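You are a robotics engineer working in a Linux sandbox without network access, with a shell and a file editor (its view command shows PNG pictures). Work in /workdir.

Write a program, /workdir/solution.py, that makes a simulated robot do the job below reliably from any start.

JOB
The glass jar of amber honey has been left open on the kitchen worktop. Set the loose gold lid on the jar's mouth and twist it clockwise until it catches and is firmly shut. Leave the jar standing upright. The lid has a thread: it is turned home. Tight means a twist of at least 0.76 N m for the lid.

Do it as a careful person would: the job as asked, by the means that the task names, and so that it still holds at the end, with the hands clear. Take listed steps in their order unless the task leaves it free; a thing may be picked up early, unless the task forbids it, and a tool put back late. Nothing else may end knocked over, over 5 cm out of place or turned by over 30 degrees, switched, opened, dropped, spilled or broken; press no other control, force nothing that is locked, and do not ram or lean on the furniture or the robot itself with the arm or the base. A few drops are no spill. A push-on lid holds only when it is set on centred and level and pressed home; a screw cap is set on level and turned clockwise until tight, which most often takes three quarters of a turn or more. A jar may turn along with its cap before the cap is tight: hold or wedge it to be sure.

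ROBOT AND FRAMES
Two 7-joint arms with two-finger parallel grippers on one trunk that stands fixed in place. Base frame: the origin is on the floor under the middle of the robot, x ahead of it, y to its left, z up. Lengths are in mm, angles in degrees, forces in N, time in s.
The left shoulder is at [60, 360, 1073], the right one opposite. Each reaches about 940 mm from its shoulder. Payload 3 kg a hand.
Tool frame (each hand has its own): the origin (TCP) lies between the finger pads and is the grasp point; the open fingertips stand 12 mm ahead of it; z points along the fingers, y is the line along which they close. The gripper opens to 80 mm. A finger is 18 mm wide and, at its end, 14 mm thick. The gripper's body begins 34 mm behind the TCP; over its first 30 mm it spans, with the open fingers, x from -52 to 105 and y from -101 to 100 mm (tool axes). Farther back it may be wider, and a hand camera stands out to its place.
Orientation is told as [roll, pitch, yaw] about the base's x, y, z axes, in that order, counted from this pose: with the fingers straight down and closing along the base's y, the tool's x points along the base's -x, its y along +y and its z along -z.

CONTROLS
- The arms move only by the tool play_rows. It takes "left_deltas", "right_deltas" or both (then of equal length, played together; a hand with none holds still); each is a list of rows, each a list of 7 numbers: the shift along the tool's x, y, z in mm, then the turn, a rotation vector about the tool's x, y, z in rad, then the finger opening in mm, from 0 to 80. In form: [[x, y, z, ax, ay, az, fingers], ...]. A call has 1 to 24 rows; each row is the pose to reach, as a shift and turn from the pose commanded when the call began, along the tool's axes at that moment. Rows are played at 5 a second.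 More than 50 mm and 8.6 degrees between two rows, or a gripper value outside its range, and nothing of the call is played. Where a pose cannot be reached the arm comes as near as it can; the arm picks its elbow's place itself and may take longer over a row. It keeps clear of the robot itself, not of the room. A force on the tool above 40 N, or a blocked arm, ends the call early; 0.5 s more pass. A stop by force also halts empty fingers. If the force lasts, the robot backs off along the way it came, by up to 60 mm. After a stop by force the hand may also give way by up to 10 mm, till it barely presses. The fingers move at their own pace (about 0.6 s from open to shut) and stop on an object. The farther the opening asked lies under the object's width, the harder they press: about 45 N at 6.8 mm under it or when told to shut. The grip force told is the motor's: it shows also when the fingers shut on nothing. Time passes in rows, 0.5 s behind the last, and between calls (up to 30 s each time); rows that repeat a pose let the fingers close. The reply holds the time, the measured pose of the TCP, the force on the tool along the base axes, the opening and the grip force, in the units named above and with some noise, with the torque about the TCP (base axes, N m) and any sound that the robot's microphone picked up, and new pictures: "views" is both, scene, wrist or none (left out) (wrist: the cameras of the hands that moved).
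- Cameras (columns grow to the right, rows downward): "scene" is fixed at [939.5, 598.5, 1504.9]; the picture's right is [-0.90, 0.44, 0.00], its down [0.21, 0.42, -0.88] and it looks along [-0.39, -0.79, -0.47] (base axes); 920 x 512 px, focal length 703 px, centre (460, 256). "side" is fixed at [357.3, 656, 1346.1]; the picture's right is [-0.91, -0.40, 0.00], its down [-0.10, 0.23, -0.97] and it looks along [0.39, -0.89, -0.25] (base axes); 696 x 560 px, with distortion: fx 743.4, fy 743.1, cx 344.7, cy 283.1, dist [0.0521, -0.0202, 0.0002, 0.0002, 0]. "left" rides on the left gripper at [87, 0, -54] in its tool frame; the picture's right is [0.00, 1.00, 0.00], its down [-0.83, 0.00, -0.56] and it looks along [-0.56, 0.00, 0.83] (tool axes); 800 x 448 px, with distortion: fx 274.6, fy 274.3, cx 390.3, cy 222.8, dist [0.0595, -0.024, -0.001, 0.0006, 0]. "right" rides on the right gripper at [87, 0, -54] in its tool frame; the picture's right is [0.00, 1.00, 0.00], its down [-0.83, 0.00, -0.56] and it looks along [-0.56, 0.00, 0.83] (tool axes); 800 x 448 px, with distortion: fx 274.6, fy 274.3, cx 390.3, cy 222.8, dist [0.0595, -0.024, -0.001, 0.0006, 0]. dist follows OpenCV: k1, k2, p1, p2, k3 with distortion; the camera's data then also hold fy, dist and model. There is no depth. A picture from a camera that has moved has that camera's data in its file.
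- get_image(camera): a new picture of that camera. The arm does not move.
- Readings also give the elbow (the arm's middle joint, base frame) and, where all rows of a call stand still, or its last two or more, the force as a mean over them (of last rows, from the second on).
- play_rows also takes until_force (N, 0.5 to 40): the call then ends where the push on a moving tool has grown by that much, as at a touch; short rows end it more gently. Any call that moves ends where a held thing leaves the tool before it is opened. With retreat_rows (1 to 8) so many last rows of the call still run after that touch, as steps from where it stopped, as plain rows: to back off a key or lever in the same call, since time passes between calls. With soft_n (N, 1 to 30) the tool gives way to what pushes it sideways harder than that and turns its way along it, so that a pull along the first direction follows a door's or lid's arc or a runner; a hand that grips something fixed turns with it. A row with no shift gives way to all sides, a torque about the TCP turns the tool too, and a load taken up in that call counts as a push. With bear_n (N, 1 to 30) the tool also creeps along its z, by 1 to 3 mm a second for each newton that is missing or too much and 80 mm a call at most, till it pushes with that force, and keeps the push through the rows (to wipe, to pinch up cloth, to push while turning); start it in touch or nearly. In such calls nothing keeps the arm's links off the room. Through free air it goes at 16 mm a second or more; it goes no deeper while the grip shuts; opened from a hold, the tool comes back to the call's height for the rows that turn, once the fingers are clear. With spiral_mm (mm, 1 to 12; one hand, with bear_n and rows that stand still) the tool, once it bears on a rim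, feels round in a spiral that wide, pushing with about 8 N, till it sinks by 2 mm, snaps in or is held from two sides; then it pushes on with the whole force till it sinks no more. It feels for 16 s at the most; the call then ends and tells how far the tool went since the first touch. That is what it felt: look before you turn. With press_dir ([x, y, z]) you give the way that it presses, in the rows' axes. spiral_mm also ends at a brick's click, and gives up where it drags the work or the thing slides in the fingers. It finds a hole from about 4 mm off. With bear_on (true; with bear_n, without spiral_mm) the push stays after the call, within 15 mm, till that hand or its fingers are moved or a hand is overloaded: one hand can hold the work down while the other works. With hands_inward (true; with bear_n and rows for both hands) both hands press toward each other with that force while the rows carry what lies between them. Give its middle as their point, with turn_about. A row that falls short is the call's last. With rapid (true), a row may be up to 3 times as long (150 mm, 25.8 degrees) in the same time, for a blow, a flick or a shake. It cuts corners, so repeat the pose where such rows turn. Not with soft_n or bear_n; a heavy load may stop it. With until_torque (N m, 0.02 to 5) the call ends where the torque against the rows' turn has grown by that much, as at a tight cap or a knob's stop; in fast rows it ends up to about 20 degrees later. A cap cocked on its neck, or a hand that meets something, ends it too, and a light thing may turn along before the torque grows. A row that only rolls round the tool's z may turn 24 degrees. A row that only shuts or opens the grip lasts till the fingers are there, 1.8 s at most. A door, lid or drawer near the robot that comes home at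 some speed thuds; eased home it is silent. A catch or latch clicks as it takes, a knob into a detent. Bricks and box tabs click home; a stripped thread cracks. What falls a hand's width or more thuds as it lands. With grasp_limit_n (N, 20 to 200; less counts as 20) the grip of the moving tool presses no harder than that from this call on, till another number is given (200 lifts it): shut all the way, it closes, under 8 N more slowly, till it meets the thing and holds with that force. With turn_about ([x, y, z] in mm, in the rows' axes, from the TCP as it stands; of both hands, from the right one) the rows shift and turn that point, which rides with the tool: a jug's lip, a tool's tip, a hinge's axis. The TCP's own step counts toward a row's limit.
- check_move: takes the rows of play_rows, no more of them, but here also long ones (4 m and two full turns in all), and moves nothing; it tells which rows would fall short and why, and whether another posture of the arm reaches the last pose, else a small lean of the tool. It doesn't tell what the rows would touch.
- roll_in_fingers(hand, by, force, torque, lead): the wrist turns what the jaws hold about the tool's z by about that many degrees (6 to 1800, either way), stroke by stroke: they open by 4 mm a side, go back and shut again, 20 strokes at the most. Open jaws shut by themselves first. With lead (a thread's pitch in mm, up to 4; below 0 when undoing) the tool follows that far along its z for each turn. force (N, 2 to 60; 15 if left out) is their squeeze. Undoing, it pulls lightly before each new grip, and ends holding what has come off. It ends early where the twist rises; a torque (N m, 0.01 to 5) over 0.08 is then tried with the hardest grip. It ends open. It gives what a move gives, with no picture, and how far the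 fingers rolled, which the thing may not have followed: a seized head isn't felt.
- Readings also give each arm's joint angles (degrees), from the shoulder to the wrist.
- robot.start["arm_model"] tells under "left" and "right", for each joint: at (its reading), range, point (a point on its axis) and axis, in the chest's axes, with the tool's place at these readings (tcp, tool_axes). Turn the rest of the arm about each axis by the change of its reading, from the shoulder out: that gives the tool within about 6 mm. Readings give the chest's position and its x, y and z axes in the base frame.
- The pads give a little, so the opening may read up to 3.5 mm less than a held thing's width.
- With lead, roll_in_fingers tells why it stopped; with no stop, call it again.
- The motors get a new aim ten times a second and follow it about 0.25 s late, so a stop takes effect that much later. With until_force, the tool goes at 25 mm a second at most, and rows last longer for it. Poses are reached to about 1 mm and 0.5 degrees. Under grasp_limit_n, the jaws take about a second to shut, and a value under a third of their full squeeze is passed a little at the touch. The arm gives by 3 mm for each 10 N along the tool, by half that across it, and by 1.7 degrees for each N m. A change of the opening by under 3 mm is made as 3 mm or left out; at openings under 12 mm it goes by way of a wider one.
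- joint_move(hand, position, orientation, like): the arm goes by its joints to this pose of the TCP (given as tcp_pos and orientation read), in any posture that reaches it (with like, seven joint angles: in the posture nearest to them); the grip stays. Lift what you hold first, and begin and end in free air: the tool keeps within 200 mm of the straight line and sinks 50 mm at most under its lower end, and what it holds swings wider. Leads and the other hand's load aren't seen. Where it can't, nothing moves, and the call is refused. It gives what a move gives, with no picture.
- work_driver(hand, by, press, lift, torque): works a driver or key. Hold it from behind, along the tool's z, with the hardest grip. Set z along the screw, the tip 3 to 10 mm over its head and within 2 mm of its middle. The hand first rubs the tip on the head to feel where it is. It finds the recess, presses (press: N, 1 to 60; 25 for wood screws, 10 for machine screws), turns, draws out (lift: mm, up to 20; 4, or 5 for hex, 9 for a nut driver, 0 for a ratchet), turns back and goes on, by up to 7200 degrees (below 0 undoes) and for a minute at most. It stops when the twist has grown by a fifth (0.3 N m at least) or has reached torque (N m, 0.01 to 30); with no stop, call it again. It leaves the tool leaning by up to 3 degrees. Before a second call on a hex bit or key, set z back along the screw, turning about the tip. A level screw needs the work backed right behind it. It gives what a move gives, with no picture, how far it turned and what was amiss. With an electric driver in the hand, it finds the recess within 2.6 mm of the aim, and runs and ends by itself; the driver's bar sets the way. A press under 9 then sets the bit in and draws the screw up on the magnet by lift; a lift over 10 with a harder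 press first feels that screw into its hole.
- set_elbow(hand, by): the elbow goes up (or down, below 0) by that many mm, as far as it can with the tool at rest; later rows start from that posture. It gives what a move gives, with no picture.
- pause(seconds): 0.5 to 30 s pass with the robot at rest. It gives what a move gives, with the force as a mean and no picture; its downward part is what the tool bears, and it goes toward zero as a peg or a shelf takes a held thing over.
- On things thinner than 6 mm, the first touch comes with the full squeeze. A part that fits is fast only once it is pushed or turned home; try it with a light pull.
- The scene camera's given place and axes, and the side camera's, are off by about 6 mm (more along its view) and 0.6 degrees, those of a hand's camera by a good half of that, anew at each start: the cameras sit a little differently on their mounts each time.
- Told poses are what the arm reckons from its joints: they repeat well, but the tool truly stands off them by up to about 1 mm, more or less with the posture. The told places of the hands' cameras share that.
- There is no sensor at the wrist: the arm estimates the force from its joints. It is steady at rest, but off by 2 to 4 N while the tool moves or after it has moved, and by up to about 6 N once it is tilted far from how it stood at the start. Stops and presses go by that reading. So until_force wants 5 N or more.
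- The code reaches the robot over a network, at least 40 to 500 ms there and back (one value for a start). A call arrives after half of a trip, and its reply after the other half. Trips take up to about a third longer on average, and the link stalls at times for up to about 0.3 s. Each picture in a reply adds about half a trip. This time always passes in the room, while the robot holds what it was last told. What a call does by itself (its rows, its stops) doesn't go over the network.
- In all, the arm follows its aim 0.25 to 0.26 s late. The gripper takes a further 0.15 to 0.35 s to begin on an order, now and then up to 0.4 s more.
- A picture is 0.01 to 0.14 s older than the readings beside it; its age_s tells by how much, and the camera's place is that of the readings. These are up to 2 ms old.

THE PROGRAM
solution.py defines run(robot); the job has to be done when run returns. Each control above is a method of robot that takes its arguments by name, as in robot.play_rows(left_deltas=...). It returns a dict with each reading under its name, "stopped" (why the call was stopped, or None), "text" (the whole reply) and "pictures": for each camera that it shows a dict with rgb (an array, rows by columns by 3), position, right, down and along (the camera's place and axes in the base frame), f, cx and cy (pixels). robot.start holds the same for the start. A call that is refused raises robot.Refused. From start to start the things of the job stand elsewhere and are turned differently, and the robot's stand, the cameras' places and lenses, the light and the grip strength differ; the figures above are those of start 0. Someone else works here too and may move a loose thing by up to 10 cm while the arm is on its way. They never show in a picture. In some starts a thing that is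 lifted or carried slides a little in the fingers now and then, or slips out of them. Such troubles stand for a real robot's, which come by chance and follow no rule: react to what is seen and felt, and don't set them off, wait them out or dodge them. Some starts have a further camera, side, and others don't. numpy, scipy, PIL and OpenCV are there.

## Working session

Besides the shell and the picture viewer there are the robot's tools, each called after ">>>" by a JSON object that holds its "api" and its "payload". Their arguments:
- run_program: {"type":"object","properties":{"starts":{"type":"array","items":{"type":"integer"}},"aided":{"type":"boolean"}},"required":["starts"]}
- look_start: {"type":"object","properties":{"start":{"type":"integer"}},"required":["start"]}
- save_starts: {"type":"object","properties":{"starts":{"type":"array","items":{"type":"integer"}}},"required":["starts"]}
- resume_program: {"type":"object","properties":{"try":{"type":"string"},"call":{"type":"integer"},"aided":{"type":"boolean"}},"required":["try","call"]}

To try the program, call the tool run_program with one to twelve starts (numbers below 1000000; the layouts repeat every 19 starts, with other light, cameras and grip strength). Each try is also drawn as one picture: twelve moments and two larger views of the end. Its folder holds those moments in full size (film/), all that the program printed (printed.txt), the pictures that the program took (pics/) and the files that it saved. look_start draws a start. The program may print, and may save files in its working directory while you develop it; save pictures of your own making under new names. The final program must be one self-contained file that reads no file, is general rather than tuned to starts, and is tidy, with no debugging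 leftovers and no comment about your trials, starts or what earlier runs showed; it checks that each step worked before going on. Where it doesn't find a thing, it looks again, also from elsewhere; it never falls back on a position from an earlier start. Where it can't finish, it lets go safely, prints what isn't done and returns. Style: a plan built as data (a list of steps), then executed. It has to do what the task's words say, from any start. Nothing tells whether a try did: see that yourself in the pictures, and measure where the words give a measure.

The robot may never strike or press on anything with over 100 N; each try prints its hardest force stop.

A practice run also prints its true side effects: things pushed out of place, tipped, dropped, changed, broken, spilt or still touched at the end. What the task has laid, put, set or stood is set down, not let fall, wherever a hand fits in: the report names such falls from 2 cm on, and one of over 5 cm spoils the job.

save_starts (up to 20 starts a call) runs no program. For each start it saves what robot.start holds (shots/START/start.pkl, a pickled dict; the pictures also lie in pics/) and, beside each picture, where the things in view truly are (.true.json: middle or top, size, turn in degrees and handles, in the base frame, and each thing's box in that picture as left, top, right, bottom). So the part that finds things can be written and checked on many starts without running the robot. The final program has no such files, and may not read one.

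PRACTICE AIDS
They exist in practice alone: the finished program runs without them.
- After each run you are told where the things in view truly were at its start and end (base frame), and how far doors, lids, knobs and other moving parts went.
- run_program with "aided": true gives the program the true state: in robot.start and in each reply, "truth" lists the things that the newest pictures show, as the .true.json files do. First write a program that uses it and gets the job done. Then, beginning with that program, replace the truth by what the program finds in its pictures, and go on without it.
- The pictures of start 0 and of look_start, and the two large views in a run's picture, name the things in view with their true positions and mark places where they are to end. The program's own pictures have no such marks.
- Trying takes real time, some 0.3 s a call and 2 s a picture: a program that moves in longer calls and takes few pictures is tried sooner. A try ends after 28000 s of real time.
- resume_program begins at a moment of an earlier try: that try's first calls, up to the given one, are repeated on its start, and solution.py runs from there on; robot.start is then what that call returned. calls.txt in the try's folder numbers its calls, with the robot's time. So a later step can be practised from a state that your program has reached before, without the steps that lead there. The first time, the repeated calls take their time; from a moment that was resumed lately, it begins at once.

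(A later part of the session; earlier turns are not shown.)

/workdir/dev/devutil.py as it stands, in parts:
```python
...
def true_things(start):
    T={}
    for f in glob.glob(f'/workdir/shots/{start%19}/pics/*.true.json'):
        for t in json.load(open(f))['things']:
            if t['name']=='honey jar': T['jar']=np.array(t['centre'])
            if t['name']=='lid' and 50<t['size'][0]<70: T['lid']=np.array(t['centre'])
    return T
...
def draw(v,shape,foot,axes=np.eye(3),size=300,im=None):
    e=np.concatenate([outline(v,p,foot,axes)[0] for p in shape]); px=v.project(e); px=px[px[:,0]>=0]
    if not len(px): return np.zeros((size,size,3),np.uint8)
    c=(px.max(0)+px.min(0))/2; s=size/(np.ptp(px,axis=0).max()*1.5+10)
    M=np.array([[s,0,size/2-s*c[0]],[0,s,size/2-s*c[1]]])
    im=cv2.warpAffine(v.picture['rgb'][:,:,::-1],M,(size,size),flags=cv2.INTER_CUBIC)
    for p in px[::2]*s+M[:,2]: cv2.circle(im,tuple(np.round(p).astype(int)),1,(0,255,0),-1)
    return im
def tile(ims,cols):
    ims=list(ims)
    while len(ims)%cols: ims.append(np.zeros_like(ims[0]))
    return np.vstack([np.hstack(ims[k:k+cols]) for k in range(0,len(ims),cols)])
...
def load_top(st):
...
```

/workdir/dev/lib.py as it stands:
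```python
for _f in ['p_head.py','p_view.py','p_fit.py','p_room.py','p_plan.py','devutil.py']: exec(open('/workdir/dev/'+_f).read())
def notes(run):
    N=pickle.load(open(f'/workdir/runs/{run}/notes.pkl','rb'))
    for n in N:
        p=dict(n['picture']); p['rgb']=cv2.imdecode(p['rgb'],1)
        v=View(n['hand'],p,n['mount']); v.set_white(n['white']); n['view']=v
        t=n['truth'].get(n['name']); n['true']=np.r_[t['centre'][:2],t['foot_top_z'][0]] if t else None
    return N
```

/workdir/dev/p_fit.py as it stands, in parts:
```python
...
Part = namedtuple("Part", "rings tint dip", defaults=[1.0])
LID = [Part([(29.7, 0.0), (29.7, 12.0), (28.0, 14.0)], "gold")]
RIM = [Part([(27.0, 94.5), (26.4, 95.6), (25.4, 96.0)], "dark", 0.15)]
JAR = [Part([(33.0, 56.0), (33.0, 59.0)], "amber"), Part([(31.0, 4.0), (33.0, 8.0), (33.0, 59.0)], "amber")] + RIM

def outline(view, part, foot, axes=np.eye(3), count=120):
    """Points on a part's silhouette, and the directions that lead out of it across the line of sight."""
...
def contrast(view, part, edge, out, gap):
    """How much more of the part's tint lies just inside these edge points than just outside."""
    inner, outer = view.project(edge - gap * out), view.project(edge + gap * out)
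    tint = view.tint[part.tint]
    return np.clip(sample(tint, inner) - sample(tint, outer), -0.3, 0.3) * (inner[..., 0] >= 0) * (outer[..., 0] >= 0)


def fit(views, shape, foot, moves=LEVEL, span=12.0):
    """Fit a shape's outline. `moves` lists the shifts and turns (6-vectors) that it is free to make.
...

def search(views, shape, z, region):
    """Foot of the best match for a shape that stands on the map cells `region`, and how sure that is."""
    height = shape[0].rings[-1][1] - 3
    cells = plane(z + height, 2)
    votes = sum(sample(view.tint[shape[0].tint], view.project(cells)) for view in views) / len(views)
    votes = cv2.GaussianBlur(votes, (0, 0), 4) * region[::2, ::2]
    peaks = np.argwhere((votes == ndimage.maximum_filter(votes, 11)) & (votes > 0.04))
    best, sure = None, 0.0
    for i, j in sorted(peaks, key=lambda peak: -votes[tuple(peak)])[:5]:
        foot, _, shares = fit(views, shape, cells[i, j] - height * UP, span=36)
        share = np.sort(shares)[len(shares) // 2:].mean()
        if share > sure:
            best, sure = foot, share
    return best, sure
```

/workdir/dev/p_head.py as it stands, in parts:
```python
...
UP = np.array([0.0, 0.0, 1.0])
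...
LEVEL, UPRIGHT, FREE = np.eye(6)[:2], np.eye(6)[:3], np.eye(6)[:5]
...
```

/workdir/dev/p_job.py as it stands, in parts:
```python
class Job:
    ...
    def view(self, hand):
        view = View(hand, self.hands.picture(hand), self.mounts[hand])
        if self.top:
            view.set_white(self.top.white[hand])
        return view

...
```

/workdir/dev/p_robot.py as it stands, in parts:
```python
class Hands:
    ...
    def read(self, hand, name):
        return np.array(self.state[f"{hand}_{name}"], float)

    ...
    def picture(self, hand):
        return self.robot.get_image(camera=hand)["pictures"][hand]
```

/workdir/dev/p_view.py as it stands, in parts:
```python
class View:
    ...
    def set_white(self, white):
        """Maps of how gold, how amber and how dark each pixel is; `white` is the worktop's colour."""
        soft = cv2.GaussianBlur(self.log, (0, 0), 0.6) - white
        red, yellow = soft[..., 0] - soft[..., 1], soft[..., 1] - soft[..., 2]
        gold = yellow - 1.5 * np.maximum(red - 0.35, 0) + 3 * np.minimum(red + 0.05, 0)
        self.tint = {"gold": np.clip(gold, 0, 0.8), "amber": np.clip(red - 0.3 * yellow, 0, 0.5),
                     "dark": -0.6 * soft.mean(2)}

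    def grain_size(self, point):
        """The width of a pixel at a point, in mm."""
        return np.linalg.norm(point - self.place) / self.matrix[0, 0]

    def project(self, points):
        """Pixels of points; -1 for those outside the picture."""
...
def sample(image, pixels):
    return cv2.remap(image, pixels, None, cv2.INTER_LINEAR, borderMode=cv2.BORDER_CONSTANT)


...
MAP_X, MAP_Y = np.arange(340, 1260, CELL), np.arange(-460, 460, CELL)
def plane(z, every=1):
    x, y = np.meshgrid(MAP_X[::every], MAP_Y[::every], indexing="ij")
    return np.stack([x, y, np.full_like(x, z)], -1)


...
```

>>> {"api": "resume_program", "payload": {"try": "012_start2", "call": 34, "aided": true}}

```text
start 2: the program ran to its end; ended at 328 s after 161 calls; force stops 1, the hardest at 40 N; side effects: honey is still touched; picture: runs/016_start2/film.png
truly, at the start (base frame, mm): honey jar middle [799.0, -131.0, 958.0], turned -152.0 degrees; lid middle [838.0, 180.0, 1111.0], turned -100.0 degrees; shelf stable milk carton middle [838.0, 180.0, 1011.0], turned -100.0 degrees; lid middle [730.0, 71.0, 917.0], turned 90.0 degrees
truly, at the end (base frame, mm): honey jar middle [678.0, -101.0, 958.0], turned -153.0 degrees; lid middle [738.0, 70.0, 917.0], turned 87.0 degrees; shelf stable milk carton middle [838.0, 180.0, 1011.0], turned -100.0 degrees; kettle switch middle [931.0, -37.0, 948.0], turned to 0.0 degrees (shut 0.0, open 14.0); lid middle [838.0, 180.0, 1111.0], turned -100.0 degrees; kettle base middle [1028.0, 18.0, 921.0], turned -90.0 degrees; kettle middle [1028.0, -13.0, 1024.0], turned -90.0 degrees; tumbler middle [950.0, -299.0, 956.0], turned 90.0 degrees; kettle lid middle [1028.0, 15.0, 1125.0], turned to -0.0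 degrees (shut 0.0, open 82.0); cocoa tin middle [1078.0, -239.0, 973.0], turned -80.0 degrees; lid middle [1078.0, -239.0, 1030.0], turned -80.0 degrees; kettle cord middle [1135.0, 236.0, 956.0]
truly, parts that move: kettle lid turns from 0 (shut) to 82 (open) degrees: -0 at the start, -0 to -0 on the way, -0 at the end; kettle switch turns from 0 (shut) to 14 (open) degrees: 0 at the start, 0 to 0 on the way, 0 at the end
, 917.0] [-0.8 -0.2 -9.1] 0 87.0
round 210.3 [ 740.4   70.8 1033.7] 57.7 [741.0, 71.0, 1025.0] [ 0.6  0.2 -8.7] 5 87.0
round 213.6 [ 739.2   69.7 1034. ] 57.7 [739.0, 70.0, 1025.0] [-0.2  0.3 -9. ] 5 87.0
round 217.0 [ 740.5   70.  1033.5] 57.7 [741.0, 70.0, 1024.0] [ 0.5  0.  -9.5] 6 87.0
round 220.3 [ 739.8   69.8 1034.6] 57.7 [740.0, 70.0, 1025.0] [ 0.2  0.2 -9.6] 5 87.0
open 225.7 [739.7  69.6 929.2] 79.5 [738.0, 69.0, 917.0] [ -1.7  -0.6 -12.2] 0 87.0
grip 231.9 [737.6  69.  925.7] 57.7 [738.0, 69.0, 917.0] [ 0.4  0.  -8.7] 1 87.0
round 236.0 [ 740.4   69.  1033.7] 57.7 [741.0, 69.0, 1025.0] [ 0.6  0.  -8.7] 6 87.0
round 239.3 [ 740.1   70.1 1034.1] 57.7 [741.0, 70.0, 1025.0] [ 0.9 -0.1 -9.1] 6 87.0
round 242.6 [ 739.9   70.1 1033.8] 57.7 [741.0, 70.0, 1025.0] [ 1.1 -0.1 -8.8] 6 87.0
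round 245.9 [ 739.7   70.5 1033.7] 57.7 [741.0, 70.0, 1025.0] [ 1.3 -0.5 -8.7] 6 87.0
open 251.2 [740.2  70.1 928.8] 79.5 [738.0, 66.0, 917.0] [ -2.2  -4.1 -11.8] 0 85.0
grip 257.4 [738.2  66.4 926.4] 58.0 [738.0, 66.0, 917.0] [-0.2 -0.4 -9.4] 1 85.0
round 261.5 [ 740.6   70.  1033.7] 57.7 [739.0, 71.0, 1024.0] [-1.6  1.  -9.7] 2 87.0
round 264.7 [ 739.8   69.2 1034.1] 57.7 [739.0, 70.0, 1024.0] [ -0.8   0.8 -10.1] 2 87.0
round 268.0 [ 739.5   70.5 1033.7] 57.7 [738.0, 71.0, 1024.0] [-1.5  0.5 -9.7] 2 87.0
round 271.3 [ 740.2   69.4 1034.1] 57.7 [739.0, 70.0, 1024.0] [ -1.2   0.6 -10.1] 2 87.0
open 276.7 [740.4  70.5 928.1] 79.5 [738.0, 71.0, 917.0] [ -2.4   0.5 -11.1] 0 87.0
grip 283.1 [738.4  71.4 926.3] 57.7 [738.0, 71.0, 917.0] [-0.4 -0.4 -9.3] 0 87.0
round 287.1 [ 739.3   70.1 1033.5] 57.7 [739.0, 70.0, 1024.0] [-0.3 -0.1 -9.5] 0 87.0
round 290.4 [ 739.7   69.3 1034.1] 57.7 [740.0, 70.0, 1025.0] [ 0.3  0.7 -9.1] 0 87.0
round 293.7 [ 740.5   70.1 1033.5] 57.7 [741.0, 70.0, 1025.0] [ 0.5 -0.1 -8.5] 0 87.0
round 297.0 [ 740.1   70.5 1034.4] 57.7 [740.0, 71.0, 1025.0] [-0.1  0.5 -9.4] 0 87.0
open 302.6 [740.7  70.  924.9] 79.5 [741.0, 70.0, 917.0] [ 0.3  0.  -7.9] 0 87.0
grip 308.7 [741.2  70.1 926.2] 57.7 [741.0, 70.0, 918.0] [-0.2 -0.1 -8.2] 0 87.0
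round 312.8 [ 739.8   69.6 1033.5] 57.7 [740.0, 70.0, 1026.0] [ 0.2  0.4 -7.5] 0 87.0
round 316.1 [ 740.3   69.7 1033.6] 57.7 [739.0, 70.0, 1024.0] [-1.3  0.3 -9.6] 2 87.0
round 319.4 [ 739.9   69.9 1034.3] 57.7 [739.0, 70.0, 1025.0] [-0.9  0.1 -9.3] 2 87.0
round 322.6 [ 739.9   70.6 1033.8] 57.7 [738.0, 71.0, 1024.0] [-1.9  0.4 -9.8] 2 87.0
open 327.9 [740.   69.6 927.9] 79.5 [738.0, 70.0, 917.0] [ -2.    0.4 -10.9] 0 87.0
```

```bash
cd /workdir/runs/016_start2; head -40 printed.txt; grep -n -B2 -A3 -E "TEXT|stopped in row .*(40|force on)" trace.txt | grep -v "changed by as much" | cut -c1-260 | head -40
```

```text
 71.3 [702.5  79.9 999.2] 80.1 [730.0, 71.0, 917.0] [ 27.5  -8.9 -82.2] 0 90.0
grip 77.8 [729.9  71.4 925.8] 57.7 [730.0, 72.0, 917.0] [ 0.1  0.6 -8.8] 0 90.0
round 81.8 [ 739.9   69.6 1034.5] 57.7 [740.0, 70.0, 1026.0] [ 0.1  0.4 -8.5] 0 90.0
round 85.2 [ 739.9   69.7 1033.1] 57.7 [740.0, 70.0, 1024.0] [ 0.1  0.3 -9.1] 0 90.0
round 88.5 [ 740.4   70.3 1034.6] 57.7 [740.0, 70.0, 1026.0] [-0.4 -0.3 -8.6] 0 90.0
round 91.7 [ 739.9   69.8 1033.8] 57.7 [740.0, 70.0, 1025.0] [ 0.1  0.2 -8.8] 0 90.0
open 96.7 [740.1  69.6 924.9] 73.9 [740.0, 71.0, 917.0] [-0.1  1.4 -7.9] 0 89.0
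grip 103.6 [739.8  71.6 925.9] 57.7 [740.0, 72.0, 917.0] [ 0.2  0.4 -8.9] 0 89.0
round 107.6 [ 739.3   69.4 1033.9] 57.7 [740.0, 70.0, 1025.0] [ 0.7  0.6 -8.9] 0 90.0
round 110.9 [ 740.1   70.1 1034.3] 57.7 [741.0, 70.0, 1026.0] [ 0.9 -0.1 -8.3] 1 88.0
round 114.2 [ 740.8   70.  1033.7] 57.7 [741.0, 70.0, 1025.0] [ 0.2  0.  -8.7] 3 87.0
round 117.5 [ 739.    70.4 1033.9] 57.7 [740.0, 71.0, 1025.0] [ 1.   0.6 -8.9] 3 88.0
open 123.0 [740.2  69.9 927.4] 79.5 [740.0, 70.0, 917.0] [ -0.2   0.1 -10.4] 0 87.0
grip 129.7 [740.3  70.8 925.3] 57.7 [740.0, 71.0, 917.0] [-0.3  0.2 -8.3] 0 87.0
round 133.7 [ 740.2   70.4 1034. ] 57.7 [740.0, 71.0, 1026.0] [-0.2  0.6 -8. ] 0 86.0
round 137.0 [ 740.1   70.1 1034.1] 57.7 [740.0, 70.0, 1025.0] [-0.1 -0.1 -9.1] 2 87.0
round 140.3 [ 739.7   69.4 1033.8] 57.7 [739.0, 70.0, 1025.0] [-0.7  0.6 -8.8] 2 87.0
round 143.6 [ 740.2   70.8 1033.8] 57.7 [740.0, 71.0, 1025.0] [-0.2  0.2 -8.8] 2 87.0
open 149.1 [739.8  70.2 927. ] 79.5 [739.0, 70.0, 917.0] [ -0.8  -0.2 -10. ] 0 86.0
grip 155.1 [739.5  70.3 926. ] 57.7 [740.0, 70.0, 917.0] [ 0.5 -0.3 -9. ] 0 86.0
round 159.1 [ 740.1   69.9 1034.1] 57.7 [740.0, 70.0, 1025.0] [-0.1  0.1 -9.1] 0 86.0
round 162.4 [ 739.3   70.6 1034.5] 57.7 [740.0, 71.0, 1026.0] [ 0.7  0.4 -8.5] 0 86.0
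round 165.7 [ 740.1   69.9 1033.4] 57.7 [740.0, 70.0, 1025.0] [-0.1  0.1 -8.4] 0 86.0
round 168.9 [ 740.6   69.5 1034.1] 57.7 [741.0, 70.0, 1025.0] [ 0.4  0.5 -9.1] 0 86.0
open 174.2 [740.2  69.9 924.8] 79.5 [741.0, 70.0, 917.0] [ 0.8  0.1 -7.8] 0 86.0
grip 180.6 [741.3  70.5 926.4] 57.7 [741.0, 71.0, 917.0] [-0.3  0.5 -9.4] 0 86.0
round 184.7 [ 739.9   70.  1033.6] 57.7 [738.0, 71.0, 1024.0] [-1.9  1.  -9.6] 2 87.0
round 188.0 [ 739.9   69.6 1034. ] 57.7 [739.0, 70.0, 1024.0] [ -0.9   0.4 -10. ] 1 87.0
round 191.3 [ 739.6   70.2 1034. ] 57.7 [738.0, 71.0, 1024.0] [ -1.6   0.8 -10. ] 2 87.0
round 194.6 [ 739.9   69.9 1034.1] 57.7 [739.0, 70.0, 1024.0] [ -0.9   0.1 -10.1] 2 87.0
open 200.0 [739.6  69.8 928.1] 79.5 [738.0, 71.0, 917.0] [ -1.6   1.2 -11.1] 0 87.0
grip 206.2 [737.8  70.2 926.1] 57.7 [737.0, 70.0, 917.0] [-0.8 -0.2 -9.1] 0 87.0
round 210.3 [ 740.4   70.8 1033.7] 57.7 [741.0, 71.0, 1025.0] [ 0.6  0.2 -8.7] 5 87.0
round 213.6 [ 739.2   69.7 1034. ] 57.7 [739.0, 70.0, 1025.0] [-0.2  0.3 -9. ] 5 87.0
round 217.0 [ 740.5   70.  1033.5] 57.7 [741.0, 70.0, 1024.0] [ 0.5  0.  -9.5] 6 87.0
round 220.3 [ 739.8   69.8 1034.6] 57.7 [740.0, 70.0, 1025.0] [ 0.2  0.2 -9.6] 5 87.0
open 225.7 [739.7  69.6 929.2] 79.5 [738.0, 69.0, 917.0] [ -1.7  -0.6 -12.2] 0 87.0
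grip 231.9 [737.6  69.  925.7] 57.7 [738.0, 69.0, 917.0] [ 0.4  0.  -8.7] 1 87.0
round 236.0 [ 740.4   69.  1033.7] 57.7 [741.0, 69.0, 1025.0] [ 0.6  0.  -8.7] 6 87.0
round 239.3 [ 740.1   70.1 1034.1] 57.7 [741.0, 70.0, 1025.0] [ 0.9 -0.1 -9.1] 6 87.0
8-    93.8 left  [740.   69.6 941.2 -15.1  22. ] err [ 0.  -0.4  0.2 -0.1  0. ] F [0.7 0.6 0.9] Tz 0.06 0.1 w 57.7 36.0 
9-    95.5 left  [740.3  70.4 925.8 -14.6  22. ] err [0.3 0.4 1.8 0.4 0. ] F [ 1.8 -0.6  5. ] Tz -0.04 0.11 w 57.7 35.7 
10:   TEXT ['stops so far: 1, the hardest at 40 N']
11:    96.7 left  [740.1  69.6 924.9 -14.6  21.8] err [-0.2 -0.8 -0.9  0.  -0.2] F [-1.1 -1.   4.1] Tz -0.11 0.04 w 73.9 0.1 stopped in row 1 (left hand): the force on the tool passed its limit at 40 N (the readings
12:   TEXT ['stops so far: 1, the hardest at 40 N']
13-    98.6 left  [740.1  71.  966.1 -15.1  22. ] err [ 0.1  0.   0.1 -0.1  0. ] F [ 0.  -1.8 -0.4] Tz -0.04 0.06 w 79.8 0.0 
14:   TEXT ['stops so far: 1, the hardest at 40 N']
15-   101.5 left  [739.8  71.7 925.7 -15.1  22. ] err [-0.2  0.7 -0.3 -0.1  0. ] F [2.8 0.4 0.6] Tz 0.16 0.11 w 79.8 0.0 
16:   TEXT ['stops so far: 1, the hardest at 40 N']
17-   103.6 left  [739.8  71.6 925.9 -15.1  22. ] err [ 0.  -0.1  0.2  0.   0. ] F [2.9 0.5 0.5] Tz 0.16 0.09 w 57.7 35.7 
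18:   TEXT ['stops so far: 1, the hardest at 40 N']
19-   107.6 left  [ 739.3   69.4 1033.9  -14.7   22. ] err [-0.7 -0.6 -0.1  0.3 -0. ] F [ 1.5 -1.6  0.6] Tz -0.13 0.12 w 57.7 36.0 
20:   TEXT ['stops so far: 1, the hardest at 40 N']
21-   110.9 left  [ 740.1   70.1 1034.3  -15.2   22. ] err [ 0.1  0.1  0.3 -0.2  0. ] F [ 1.  -0.8  2. ] Tz 0.14 0.04 w 57.7 35.3 
22:   TEXT ['stops so far: 1, the hardest at 40 N']
23-   114.2 left  [ 740.8   70.  1033.7  -15.2   22. ] err [ 0.8  0.  -0.3 -0.2  0. ] F [0.6 0.1 0.1] Tz 0.04 0.09 w 57.7 35.5 
24:   TEXT ['stops so far: 1, the hardest at 40 N']
25-   117.5 left  [ 739.    70.4 1033.9  -14.7   22. ] err [-1.   0.4 -0.1  0.3 -0. ] F [ 0.4  1.7 -0.3] Tz -0.03 0.05 w 57.7 35.4 
26:   TEXT ['stops so far: 1, the hardest at 40 N']
27-   119.6 left  [740.2  69.9 941.1 -15.1  22.4] err [ 0.2 -0.1  0.1 -0.1  0.4] F [ 1.9 -0.4  1.1] Tz 0.09 0.1 w 57.7 35.7 
28:   TEXT ['stops so far: 1, the hardest at 40 N']
30:   TEXT ['stops so far: 1, the hardest at 40 N']
31-   123.0 left  [740.2  69.9 927.4 -15.1  21.9] err [0. 0. 0. 0. 0.] F [-0.2  1.   0.7] Tz -0.09 0.07 w 79.5 0.1 
32:   TEXT ['stops so far: 1, the hardest at 40 N']
33-   124.7 left  [740.1  69.4 966.4 -15.1  21.9] err [ 0.1 -0.6  0.4 -0.1 -0.1] F [1.6 1.  1.3] Tz 0.02 0.07 w 79.5 0.1 
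34:   TEXT ['stops so far: 1, the hardest at 40 N']
35-   127.6 left  [740.3  70.7 925.2 -15.1  21.9] err [ 0.3  0.7 -0.8 -0.1 -0.1] F [ 0.8 -0.4  1.5] Tz 0.01 0.07 w 79.5 0.0 
36:   TEXT ['stops so far: 1, the hardest at 40 N']
37-   129.7 left  [740.3  70.8 925.3 -14.6  21.9] err [0.  0.1 0.1 0.5 0. ] F [-0.2  0.  -0.2] Tz 0.15 0.06 w 57.7 35.6 
38:   TEXT ['stops so far: 1, the hardest at 40 N']
39-   133.7 left  [ 740.2   70.4 1034.   -15.3   22.2] err [ 0.2  0.4  0.  -0.3  0.2] F [ 1.1  0.8 -0.3] Tz -0.01 0.05 w 57.7 35.6 
40:   TEXT ['stops so far: 1, the hardest at 40 N']
41-   137.0 left  [ 740.1   70.1 1034.1  -14.8   21.9] err [ 0.1  0.1  0.1  0.2 -0.1] F [1.5 0.9 0.8] Tz 0.06 0.07 w 57.7 35.1 
42:   TEXT ['stops so far: 1, the hardest at 40 N']
43-   140.3 left  [ 739.7   69.4 1033.8  -15.2   22. ] err [-0.3 -0.6 -0.2 -0.2  0. ] F [ 0.   0.5 -0.2] Tz -0.04 0.05 w 57.7 36.4 
44:   TEXT ['stops so far: 1, the hardest at 40 N']
45-   143.6 left  [ 740.2   70.8 1033.8  -14.7   22. ] err [ 0.2  0.8 -0.2  0.3  0. ] F [ 0.2  1.1 -0.1] Tz 0.04 0.07 w 57.7 35.3 
46:   TEXT ['stops so far: 1, the hardest at 40 N']
47-   145.7 left  [740.2  70.  942.  -15.   22. ] err [ 0.2  0.   1.  -0.   0. ] F [1.  1.5 1.5] Tz -0.14 0.07 w 57.7 35.4 
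48:   TEXT ['stops so far: 1, the hardest at 40 N']
```

```bash
cd /workdir/dev; cat > t11.py <<'E'
exec(open('lib.py').read())
D=[]
for d in sorted(glob.glob('/workdir/runs/01[012]_start*')):
    for n in notes(os.path.basename(d)):
        if n['tag']=='close' and n['name']=='jar' and not (d.endswith('010_start2') and n['truth']['lid']['centre'][2]>950):
            n['run']=d[-11:]; n['true'][2]=n['z']; D.append(n)
if __name__=='__main__':
    print(len(D))
    ims=[]
    for n in D:
        v=n['view']; soft=cv2.GaussianBlur(v.log,(0,0),0.6)-n['white']
        BODY=[Part([(31.,0.),(35.,6.),(35.,60.)],'amber'),Part([(33.,56.),(33.,59.)],'amber')]+RIM
        ims.append(draw(v,BODY,n['true'],size=250))
    cv2.imwrite('/tmp/a.png',tile(ims,7))
E
python3 t11.py
```

```text
33
```

View /tmp/a.png

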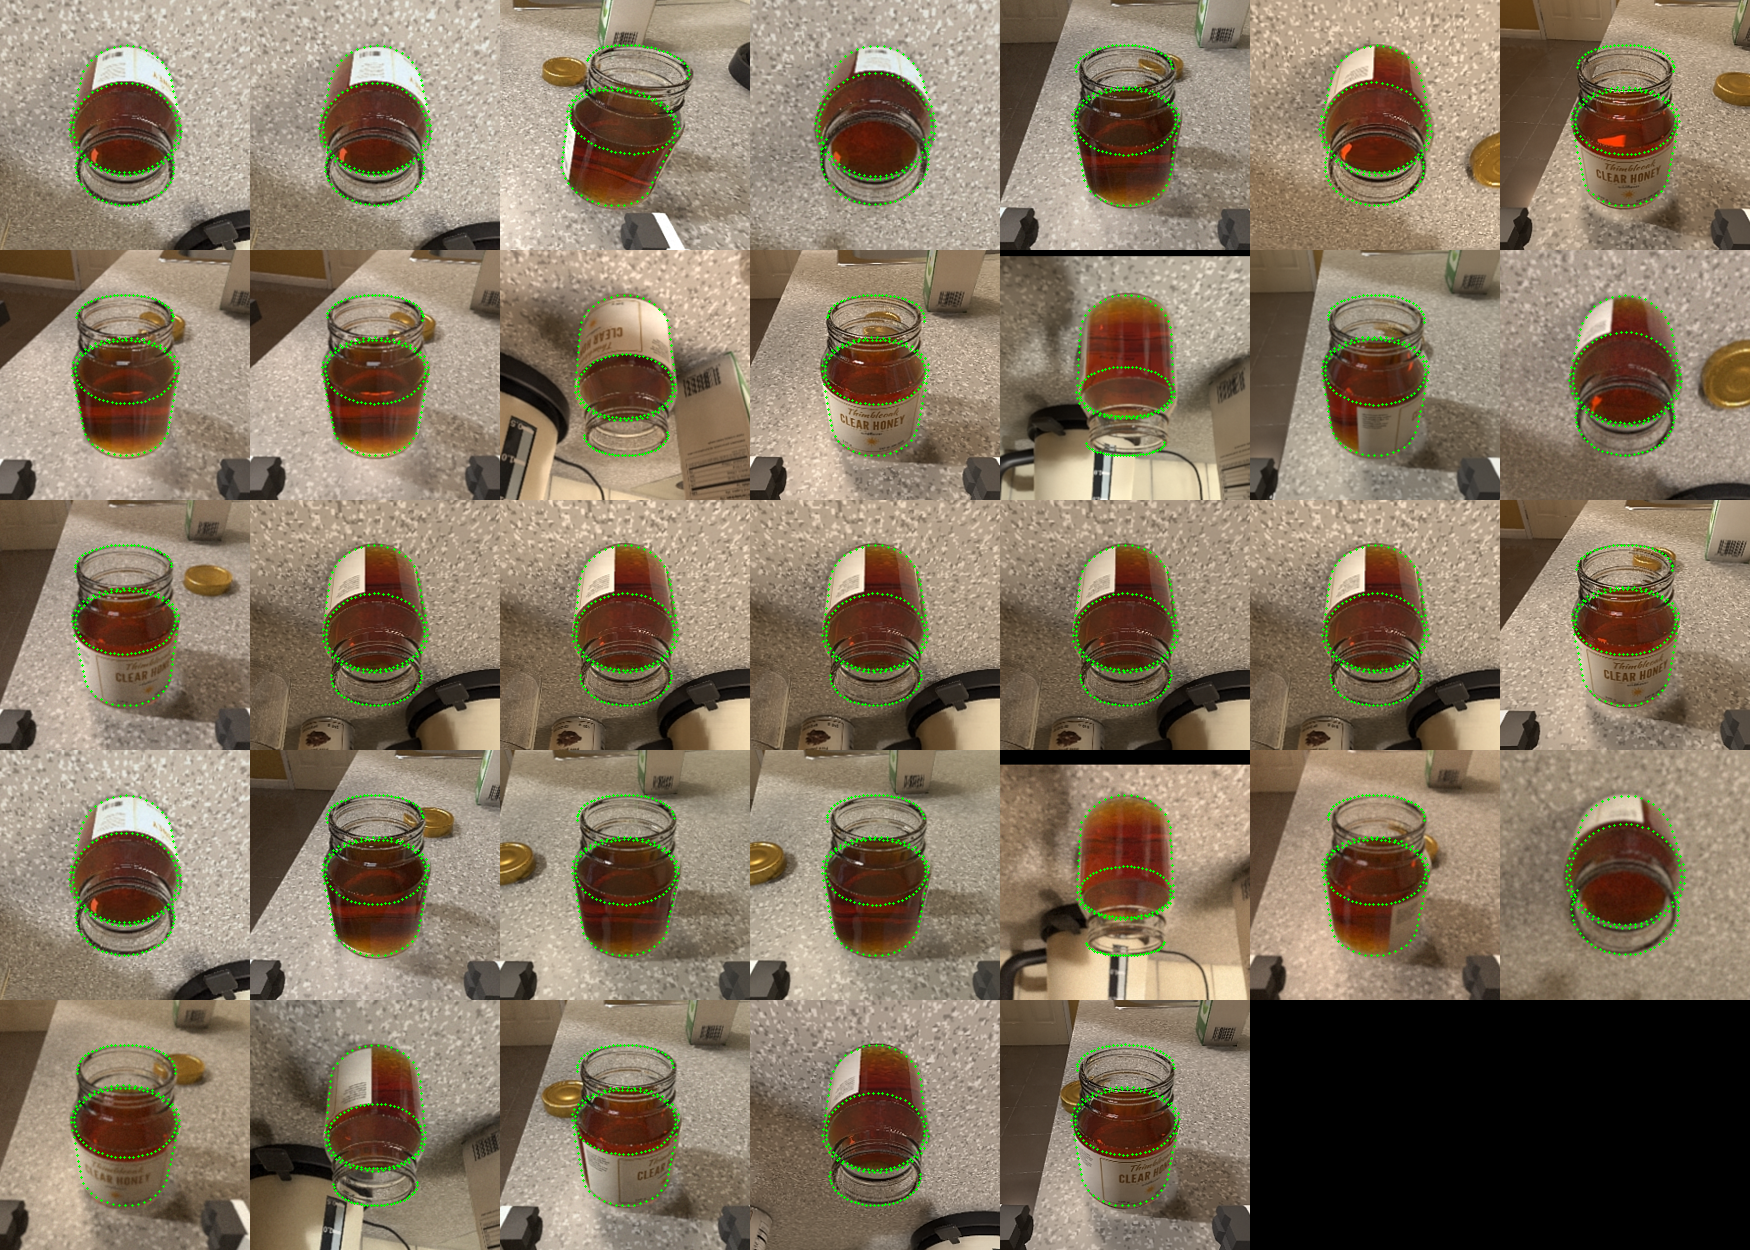

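```bash
cd /workdir/dev; cat > t12.py <<'E'
__name__='x'
exec(open('t11.py').read())
for n in D:
    v=n['view']; soft=cv2.GaussianBlur(v.log,(0,0),0.6)-n['white']
    v.tint['warm']=np.clip(soft[...,0]-soft[...,2],0.1,0.7)
    v.tint['warm2']=np.clip(soft[...,0]-soft[...,2],0.2,0.9)*0.6
    v.tint['warm3']=np.clip(soft[...,0]-soft[...,2],0.0,0.6)
body=[(31.,0.),(34.5,6.),(34.5,56.),(33.,59.)]; disc=[(34.5,55.),(33.,59.)]
V={'old':JAR}
for t in ('warm','warm2','warm3'):
    V[t]=[Part(disc,t),Part(body,t)]+RIM
V['amberdisc']=[Part(disc,'amber'),Part(body,'warm')]+RIM
rng=np.random.default_rng(0)
for k,S in V.items():
    E=[];Q=[];F=[]
    for n in D:
        for j in range(4):
            f,_,(s,)=fit([n['view']],S,n['true']+np.r_[rng.uniform(-12,12,2),0],span=30); E.append((f-n['true'])[:2]); Q.append(s)
        for a in range(4):
            f,_,(s,)=fit([n['view']],S,n['true']+np.r_[90*np.cos(a*1.57),90*np.sin(a*1.57),0],span=30); F.append(s)
    E=np.array(E); e=np.linalg.norm(E,axis=1)
    print(k,'median',np.median(e).round(2),'p90',np.percentile(e,90).round(2),'max',e.max().round(1),'>6:',(e>6).sum(),'sure',np.percentile(Q,[0,10,50]),'false',np.percentile(F,[50,90,100]))
    if k!='old': print(np.round(e.reshape(-1,4).max(1),1))
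E
python3 t12.py
```

```text
old median 2.62 p90 14.05 max 22.7 >6: 28 sure [0.27 0.36 0.52] false [0.15 0.21 0.31]
warm median 1.17 p90 2.25 max 13.8 >6: 1 sure [0.49 0.6  0.68] false [0.16 0.26 0.34]
[ 1.3  1.2 13.8  1.1  1.5  1.4  2.4  1.   1.7  2.3  1.9  3.1  2.1  1.5  0.8  1.1  0.7  0.7  1.1  0.8  1.3  1.1  0.8  0.6  1.1  2.9  1.7  1.1  0.5  1.3  1.8  0.6  2.2]
warm2 median 1.11 p90 2.19 max 14.1 >6: 2 sure [0.42 0.53 0.63] false [0.15 0.21 0.26]
[ 1.2  1.  14.1  0.9  1.6  1.5  1.6  1.4  1.8  2.2  2.2  3.9  0.9  1.4  0.6  0.9  0.5  0.4  0.8  0.6  1.1  0.9  1.1  1.   1.3  3.2  2.   1.1  0.5  1.8  1.9  1.   1.5]
warm3 median 1.31 p90 2.19 max 2.8 >6: 0 sure [0.5  0.59 0.68] false [0.16 0.27 0.34]
[1.3 1.2 2.2 1.1 1.7 1.4 2.6 1.1 1.5 2.2 1.5 2.1 2.1 1.5 1.1 1.4 1.  0.9 1.4 1.  1.5 1.1 1.3 1.1 1.2 2.  1.5 1.2 0.9 1.1 1.9 0.6 2.8]
amberdisc median 1.17 p90 2.19 max 13.9 >6: 3 sure [0.37 0.53 0.64] false [0.15 0.24 0.31]
[ 1.1  0.9 13.9  0.9  1.7  1.3  2.  10.7  1.3  2.2  1.6  2.9  1.6  1.2  0.8  0.8  0.4  0.5  0.7  0.5  0.7  0.8  1.   0.8  1.3  2.5  1.6  1.3  0.9  1.4  1.8  0.7  2. ]
```

```bash
cd /workdir/dev; python3 - <<'E'
s=open('p_view.py').read()
s=s.replace('''"""Maps of how gold, how amber and how dark each pixel is; `white` is the worktop's colour."""''','''"""Maps of how gold, amber, warm and dark each pixel is; `white` is the worktop's colour."""''')
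s=s.replace('''                     "dark": -0.6 * soft.mean(2)}''','''                     "warm": np.clip(red + yellow, 0, 0.6), "dark": -0.6 * soft.mean(2)}''')
open('p_view.py','w').write(s)
s=open('p_fit.py').read()
s=s.replace('''JAR = [Part([(33.0, 56.0), (33.0, 59.0)], "amber"), Part([(31.0, 4.0), (33.0, 8.0), (33.0, 59.0)], "amber")] + RIM''','''HONEY = [(34.5, 55.0), (33.0, 59.0)]
JAR = [Part(HONEY, "warm"), Part([(31.0, 0.0), (34.5, 6.0)] + HONEY, "warm")] + RIM''')
s=s.replace('''def search(views, shape, z, region):
    """Foot of the best match for a shape that stands on the map cells `region`, and how sure that is."""''','''def search(views, shape, tint, z, region):
    """Foot of the best match for a shape of a tint that stands on the map cells `region`, and how sure that is."""''')
s=s.replace("view.tint[shape[0].tint], view.project(cells)","view.tint[tint], view.project(cells)")
open('p_fit.py','w').write(s)
E
cat > t13.py <<'E'
exec(open('lib.py').read())
from multiprocessing import Pool
def one(st):
    V,W=load_top(st); T=true_things(st); region=W.area & ndimage.binary_dilation(W.bare, iterations=25); out=f'{st:2d}'
    for views in (V,V[-2:]):
        for name,S,t in (('jar',JAR,'amber'),('lid',LID,'gold')):
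            f,s=search(views,S,t,W.z,region); out+=f' | {name} {np.round((f-T[name])[:2],1)} {s:.2f}'
            r2=region&(np.hypot(MAP_X[:,None]-T[name][0],MAP_Y-T[name][1])>90)
            f,s=search(views,S,t,W.z,r2); out+=f' (false {s:.2f})'
    return out
with Pool(6) as p: print('\n'.join(p.map(one,range(19))))
E
nproc; time python3 t13.py
cat > t14.py <<'E'
exec(open('lib.py').read())
ims=[]
for d in sorted(glob.glob('/workdir/runs/01[012]_start*')):
    for n in notes(os.path.basename(d)):
        if n['tag']=='close' and n['name']=='lid':
            v=n['view']; a=draw(v,LID,n['foot'],size=280); v.picture['rgb']=np.repeat((v.tint['gold']*300).astype(np.uint8)[...,None],3,2)
            ims.append(np.vstack([a,draw(v,LID,n['foot'],size=280)])); print(d[-8:],n['sure'],n['foot']-n['true'],fit([v],LID,n['true'],UPRIGHT)[0]-n['true'])
cv2.imwrite('/tmp/a.png',tile(ims,6))
E
python3 t14.py
```

```text
2
 0 | jar [-0.4  0.2] 0.86 (false 0.22) | lid [2.  0.3] 0.72 (false 0.39) | jar [-0.1  0. ] 0.92 (false 0.48) | lid [2.1 0.1] 0.72 (false 0.70)
 1 | jar [ 0.4 -1.3] 0.80 (false 0.18) | lid [ 2.6 -0.6] 0.67 (false 0.40) | jar [-0. -1.] 0.79 (false 0.45) | lid [411.6 305. ] 0.68 (false 0.68)
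 2 | jar [ 0.5 -1.1] 0.80 (false 0.31) | lid [2.1 1.5] 0.88 (false 0.43) | jar [ 1.4 -1.4] 0.65 (false 0.47) | lid [0.2 2.8] 0.72 (false 0.58)
 3 | jar [ 0.1 -0.1] 0.81 (false 0.25) | lid [1.  1.5] 0.91 (false 0.39) | jar [0.6 0.4] 0.77 (false 0.37) | lid [2.5 1.1] 0.69 (false 0.63)
 4 | jar [ 0.  -0.7] 0.82 (false 0.24) | lid [ 1.9 -0.2] 0.65 (false 0.35) | jar [ 0.2 -1.1] 0.69 (false 0.40) | lid [ 523.  -380.7] 0.65 (false 0.65)
 5 | jar [ 0.3 -0.3] 0.83 (false 0.30) | lid [-0.3 -0.6] 0.74 (false 0.41) | jar [0.4 0.1] 0.81 (false 0.45) | lid [-0.  -1.8] 0.68 (false 0.61)
 6 | jar [1.  0.1] 0.73 (false 0.32) | lid [ 0.5 -3.4] 0.51 (false 0.40) | jar [ 1.6 -0.6] 0.68 (false 0.45) | lid [1.3 4.5] 0.52 (false 0.73)
 7 | jar [-0.1 -1.6] 0.81 (false 0.26) | lid [ 0.3 -3.5] 0.61 (false 0.43) | jar [ 0.9 -1.1] 0.82 (false 0.35) | lid [472.  440.9] 0.68 (false 0.68)
 8 | jar [ 1.4 -0.3] 0.75 (false 0.34) | lid [ 1.2 -0.9] 0.89 (false 0.42) | jar [ 2.4 -0.4] 0.72 (false 0.46) | lid [ 2.4 -0.8] 0.79 (false 0.64)
 9 | jar [-0.6 -0.2] 0.85 (false 0.32) | lid [1.2 0.3] 0.85 (false 0.35) | jar [-0.3 -0.3] 0.85 (false 0.48) | lid [-0.7 -1.5] 0.67 (false 0.49)
10 | jar [ 1.  -0.4] 0.76 (false 0.31) | lid [3.8 0.3] 0.62 (false 0.42) | jar [ 1.2 -1.4] 0.77 (false 0.38) | lid [386.9 379.9] 0.72 (false 0.72)
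11 | jar [ 0.5 -1.7] 0.79 (false 0.30) | lid [1.1 0.1] 0.93 (false 0.48) | jar [ 1.6 -2.4] 0.69 (false 0.43) | lid [3.4 1.1] 0.70 (false 0.60)
12 | jar [ 1.  -0.5] 0.81 (false 0.23) | lid [3.4 0.2] 0.68 (false 0.35) | jar [ 1.3 -1.3] 0.79 (false 0.45) | lid [389.1 443. ] 0.60 (false 0.60)
13 | jar [-1.3 -0.8] 0.77 (false 0.32) | lid [ 1.2 -1.8] 0.61 (false 0.42) | jar [-0.4 -2. ] 0.70 (false 0.42) | lid [ 441.9 -517.3] 0.62 (false 0.62)
14 | jar [ 0.4 -1.2] 0.79 (false 0.36) | lid [ 0.7 -0.5] 0.91 (false 0.40) | jar [ 0.7 -0.6] 0.75 (false 0.44) | lid [ 0.9 -0.3] 0.91 (false 0.70)
15 | jar [ 2.1 -1.7] 0.77 (false 0.28) | lid [2.  1.2] 0.93 (false 0.38) | jar [ 2.8 -1.5] 0.65 (false 0.34) | lid [-1.7  1.2] 0.77 (false 0.59)
16 | jar [0.9 0.5] 0.80 (false 0.22) | lid [1.6 0.3] 0.83 (false 0.45) | jar [1.5 0.1] 0.63 (false 0.38) | lid [437.7 308.9] 0.68 (false 0.76)
17 | jar [-0.  -0.5] 0.86 (false 0.25) | lid [ 2.2 -0.4] 0.79 (false 0.41) | jar [ 0.8 -0.7] 0.91 (false 0.35) | lid [-2.9 -1.6] 0.66 (false 0.72)
18 | jar [-0.  -0.5] 0.84 (false 0.21) | lid [ 0.2 -1.4] 0.72 (false 0.35) | jar [ 0.1 -0.4] 0.85 (false 0.38) | lid [ 583.2 -450.6] 0.70 (false 0.70)
0_start2 0.7666666666666667 [ 2.22  0.95 -0.69] [ 4.35 -0.19 -3.09]
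1_start0 0.5166666666666667 [1.17 0.14 1.07] [ 4.05 -1.05 -2.41]
1_start1 0.8083333333333333 [ 2.71  0.73 -0.85] [ 4.64 -0.03 -2.94]
1_start3 0.7 [ 0.91  0.9  -0.05] [ 2.85  2.35 -2.58]
1_start4 0.6583333333333333 [ 0.6  -1.67  0.6 ] [ 1.59 -3.79 -1.99]
_start10 0.6416666666666667 [ 2.36  0.43 -0.59] [ 4.72  0.02 -3.24]
_start11 0.8333333333333334 [ 2.39  1.31 -0.32] [ 4.29  0.69 -2.26]
2_start2 0.775 [ 2.29  0.53 -0.87] [ 4.51 -0.4  -3.3 ]
2_start5 0.7 [ 0.3  -1.04  0.13] [ 1.86 -3.89 -2.94]
2_start6 0.425 [ 1.11 -2.35  0.11] [ 2.28 -6.26 -4.45]
2_start8 0.8333333333333334 [ 0.87 -1.84 -1.3 ] [ 1.71 -3.89 -3.47]
2_start9 0.5333333333333333 [ 1.31 -0.92  0.91] [ 1.58 -4.02 -2.42]
real	0m36.435s
user	1m9.677s
sys	0m0.926s
```

View /tmp/a.png

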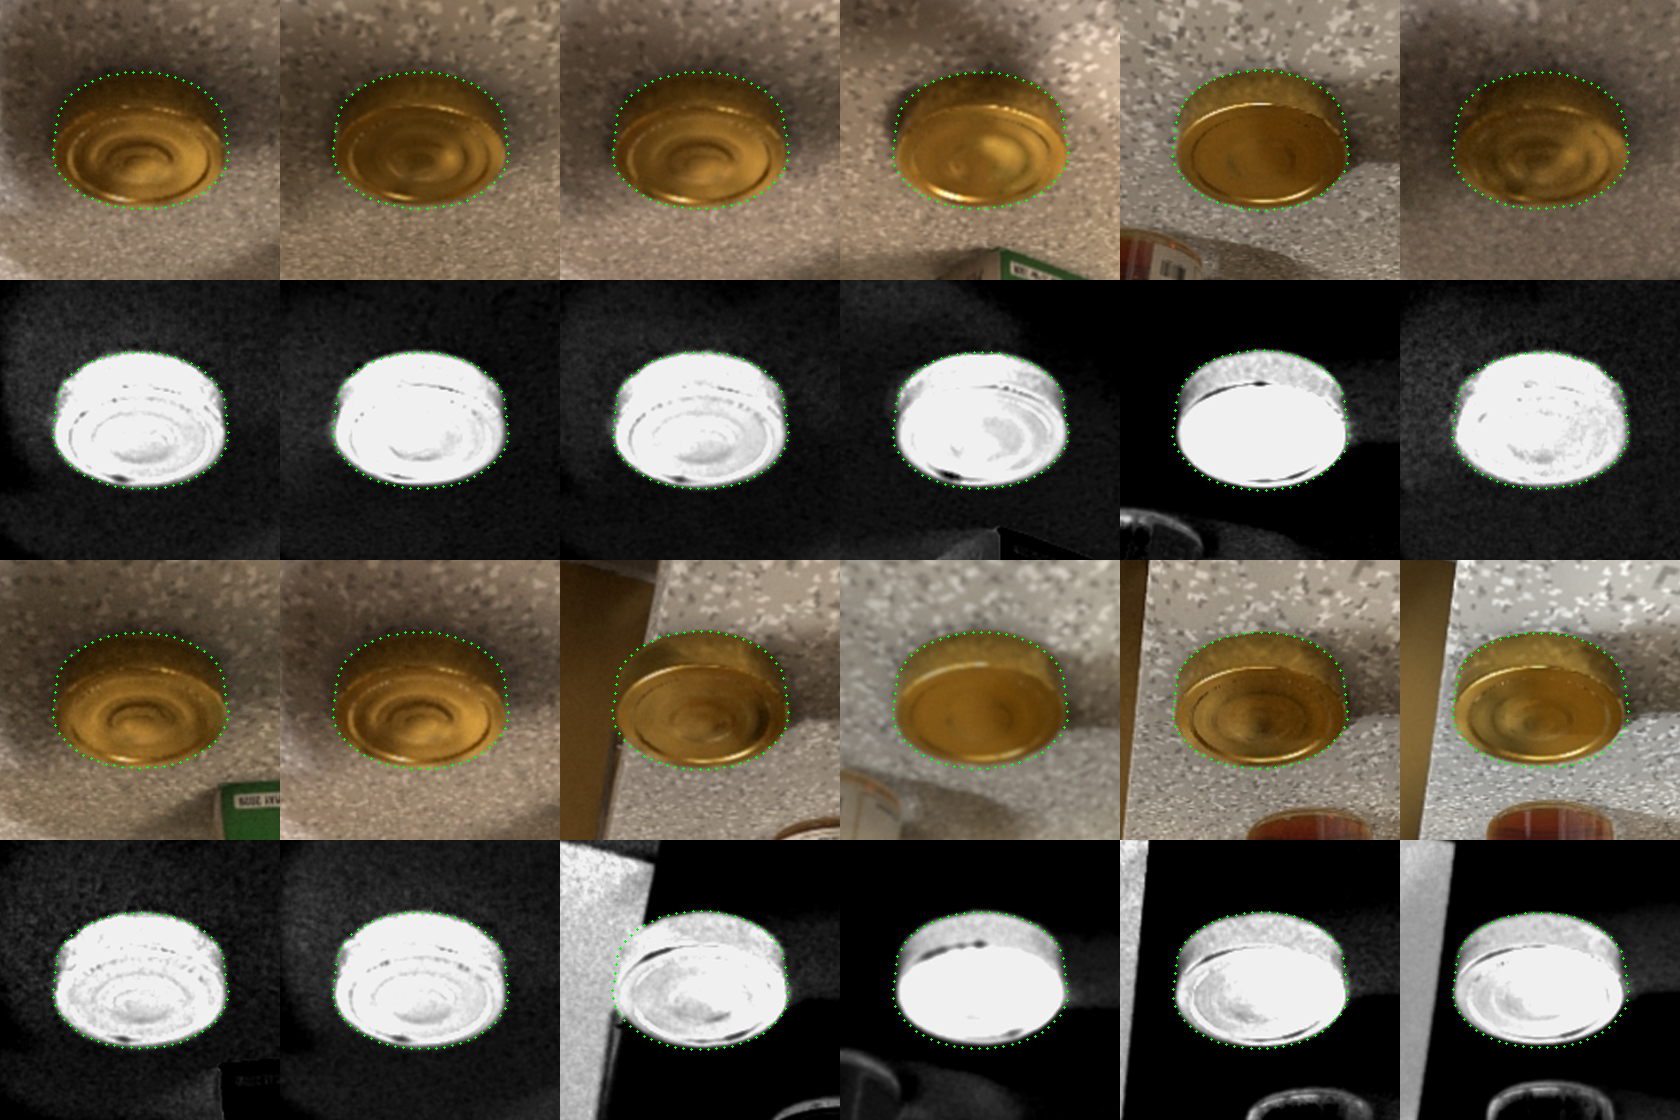

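```bash
cd /workdir/dev; cat > t15.py <<'E'
exec(open('lib.py').read())
from multiprocessing import Pool
def match(view, shape, foot, axes, thr, tol):
    out_=[]
    for part in shape:
        edge,out=outline(view,part,foot,axes)
        gap=max(tol,2*view.grain_size(foot))
        out_.append(np.mean(contrast(view,part,edge,out,gap)>thr))
    return np.mean(out_)
VAR=[(0.1,2),(0.15,2),(0.25,2),(0.15,3),(0.25,3)]
def cands(views,shape,tint,z,region):
    height = shape[0].rings[-1][1] - 3
    cells = plane(z + height, 2)
    votes = sum(sample(view.tint[tint], view.project(cells)) for view in views) / len(views)
    votes = cv2.GaussianBlur(votes, (0, 0), 4) * region[::2, ::2]
    peaks = np.argwhere((votes == ndimage.maximum_filter(votes, 11)) & (votes > 0.04))
    return [fit(views, shape, cells[i, j] - height * UP, span=36) for i, j in sorted(peaks, key=lambda peak: -votes[tuple(peak)])[:8]]
def one(st):
    V,W=load_top(st); T=true_things(st); region=W.area & ndimage.binary_dilation(W.bare, iterations=25); R=[]
    for views in (V,V[-6:]):
        for name,S,t in (('jar',JAR,'amber'),('lid',LID,'gold')):
            tr=np.zeros(len(VAR)+1); fa=tr.copy(); rank=-1
            for k,(f,ax,sh) in enumerate(cands(views,S,t,W.z,region)):
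                sc=[np.sort(s)[len(s)//2:].mean() for s in [sh]+[[match(v,S,f,ax,*p) for v in views] for p in VAR]]
                if np.linalg.norm((f-T[name])[:2])<6: tr=np.maximum(tr,sc); rank=k if rank<0 else rank
                else: fa=np.maximum(fa,sc)
            R.append((tr,fa,tr*0+rank))
    return R
with Pool(2) as p: R=np.array(p.map(one,range(19)))
for k,name in enumerate(['jar10','lid10','jar6','lid6']): print(name,'true min',R[:,k,0].min(0),'false max',R[:,k,1].max(0),'rank',R[:,k,2,0])
E
time python3 t15.py
```

```text
multiprocessing.pool.RemoteTraceback: 
"""
Traceback (most recent call last):
  File "/workdir/dev/t15.py", line 24, in one
    sc=[np.sort(s)[len(s)//2:].mean() for s in [sh]+[[match(v,S,f,ax,*p) for v in views] for p in VAR]]
                                                      ~~~~~^^^^^^^^^^^^^
  File "/workdir/dev/t15.py", line 8, in match
    out_.append(np.mean(contrast(view,part,edge,out,gap)>thr))
                        ~~~~~~~~^^^^^^^^^^^^^^^^^^^^^^^^
  File "<string>", line 34, in contrast
  File "<string>", line 46, in sample
cv2.error: OpenCV(4.12.0) /io/opencv/modules/imgproc/src/imgwarp.cpp:1821: error: (-215:Assertion failed) ((map1.type() == CV_32FC2 || map1.type() == CV_16SC2) && map2.empty()) || (map1.type() == CV_32FC1 && map2.type() == CV_32FC1) in function 'remap'

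"""

The above exception was the direct cause of the following exception:

Traceback (most recent call last):
  File "/workdir/dev/t15.py", line 29, in <module>
    with Pool(2) as p: R=np.array(p.map(one,range(19)))
                                  ~~~~~^^^^^^^^^^^^^^^
cv2.error: OpenCV(4.12.0) /io/opencv/modules/imgproc/src/imgwarp.cpp:1821: error: (-215:Assertion failed) ((map1.type() == CV_32FC2 || map1.type() == CV_16SC2) && map2.empty()) || (map1.type() == CV_32FC1 && map2.type() == CV_32FC1) in function 'remap'


real	0m5.072s
user	0m9.253s
sys	0m0.247s
```

```bash
cd /workdir/dev; sed -i 's/contrast(view,part,edge,out,gap)>thr/contrast(view,part,edge[None],out,gap)>thr/' t15.py; time python3 t15.py
```

```text
jar10 true min [0.73 0.66 0.56 0.46 0.56 0.46] false max [0.36 0.38 0.28 0.15 0.28 0.15] rank [0. 0. 0. 0. 0. 0. 0. 0. 0. 0. 0. 0. 0. 0. 0. 0. 0. 0. 0.]
lid10 true min [0.51 0.99 0.93 0.76 0.93 0.76] false max [0.48 0.57 0.46 0.4  0.46 0.4 ] rank [0. 0. 0. 0. 0. 0. 0. 0. 0. 0. 0. 0. 0. 0. 0. 0. 0. 0. 0.]
jar6 true min [0.76 0.7  0.58 0.47 0.58 0.47] false max [0.39 0.31 0.25 0.18 0.25 0.18] rank [0. 0. 0. 0. 0. 0. 0. 0. 0. 0. 0. 0. 0. 0. 0. 0. 0. 0. 0.]
lid6 true min [0.53 1.   0.98 0.84 0.98 0.84] false max [0.47 0.52 0.49 0.41 0.49 0.41] rank [0. 0. 0. 0. 0. 0. 0. 0. 0. 0. 0. 0. 0. 0. 0. 0. 0. 0. 0.]
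real	0m38.623s
user	1m13.745s
sys	0m0.275s
```

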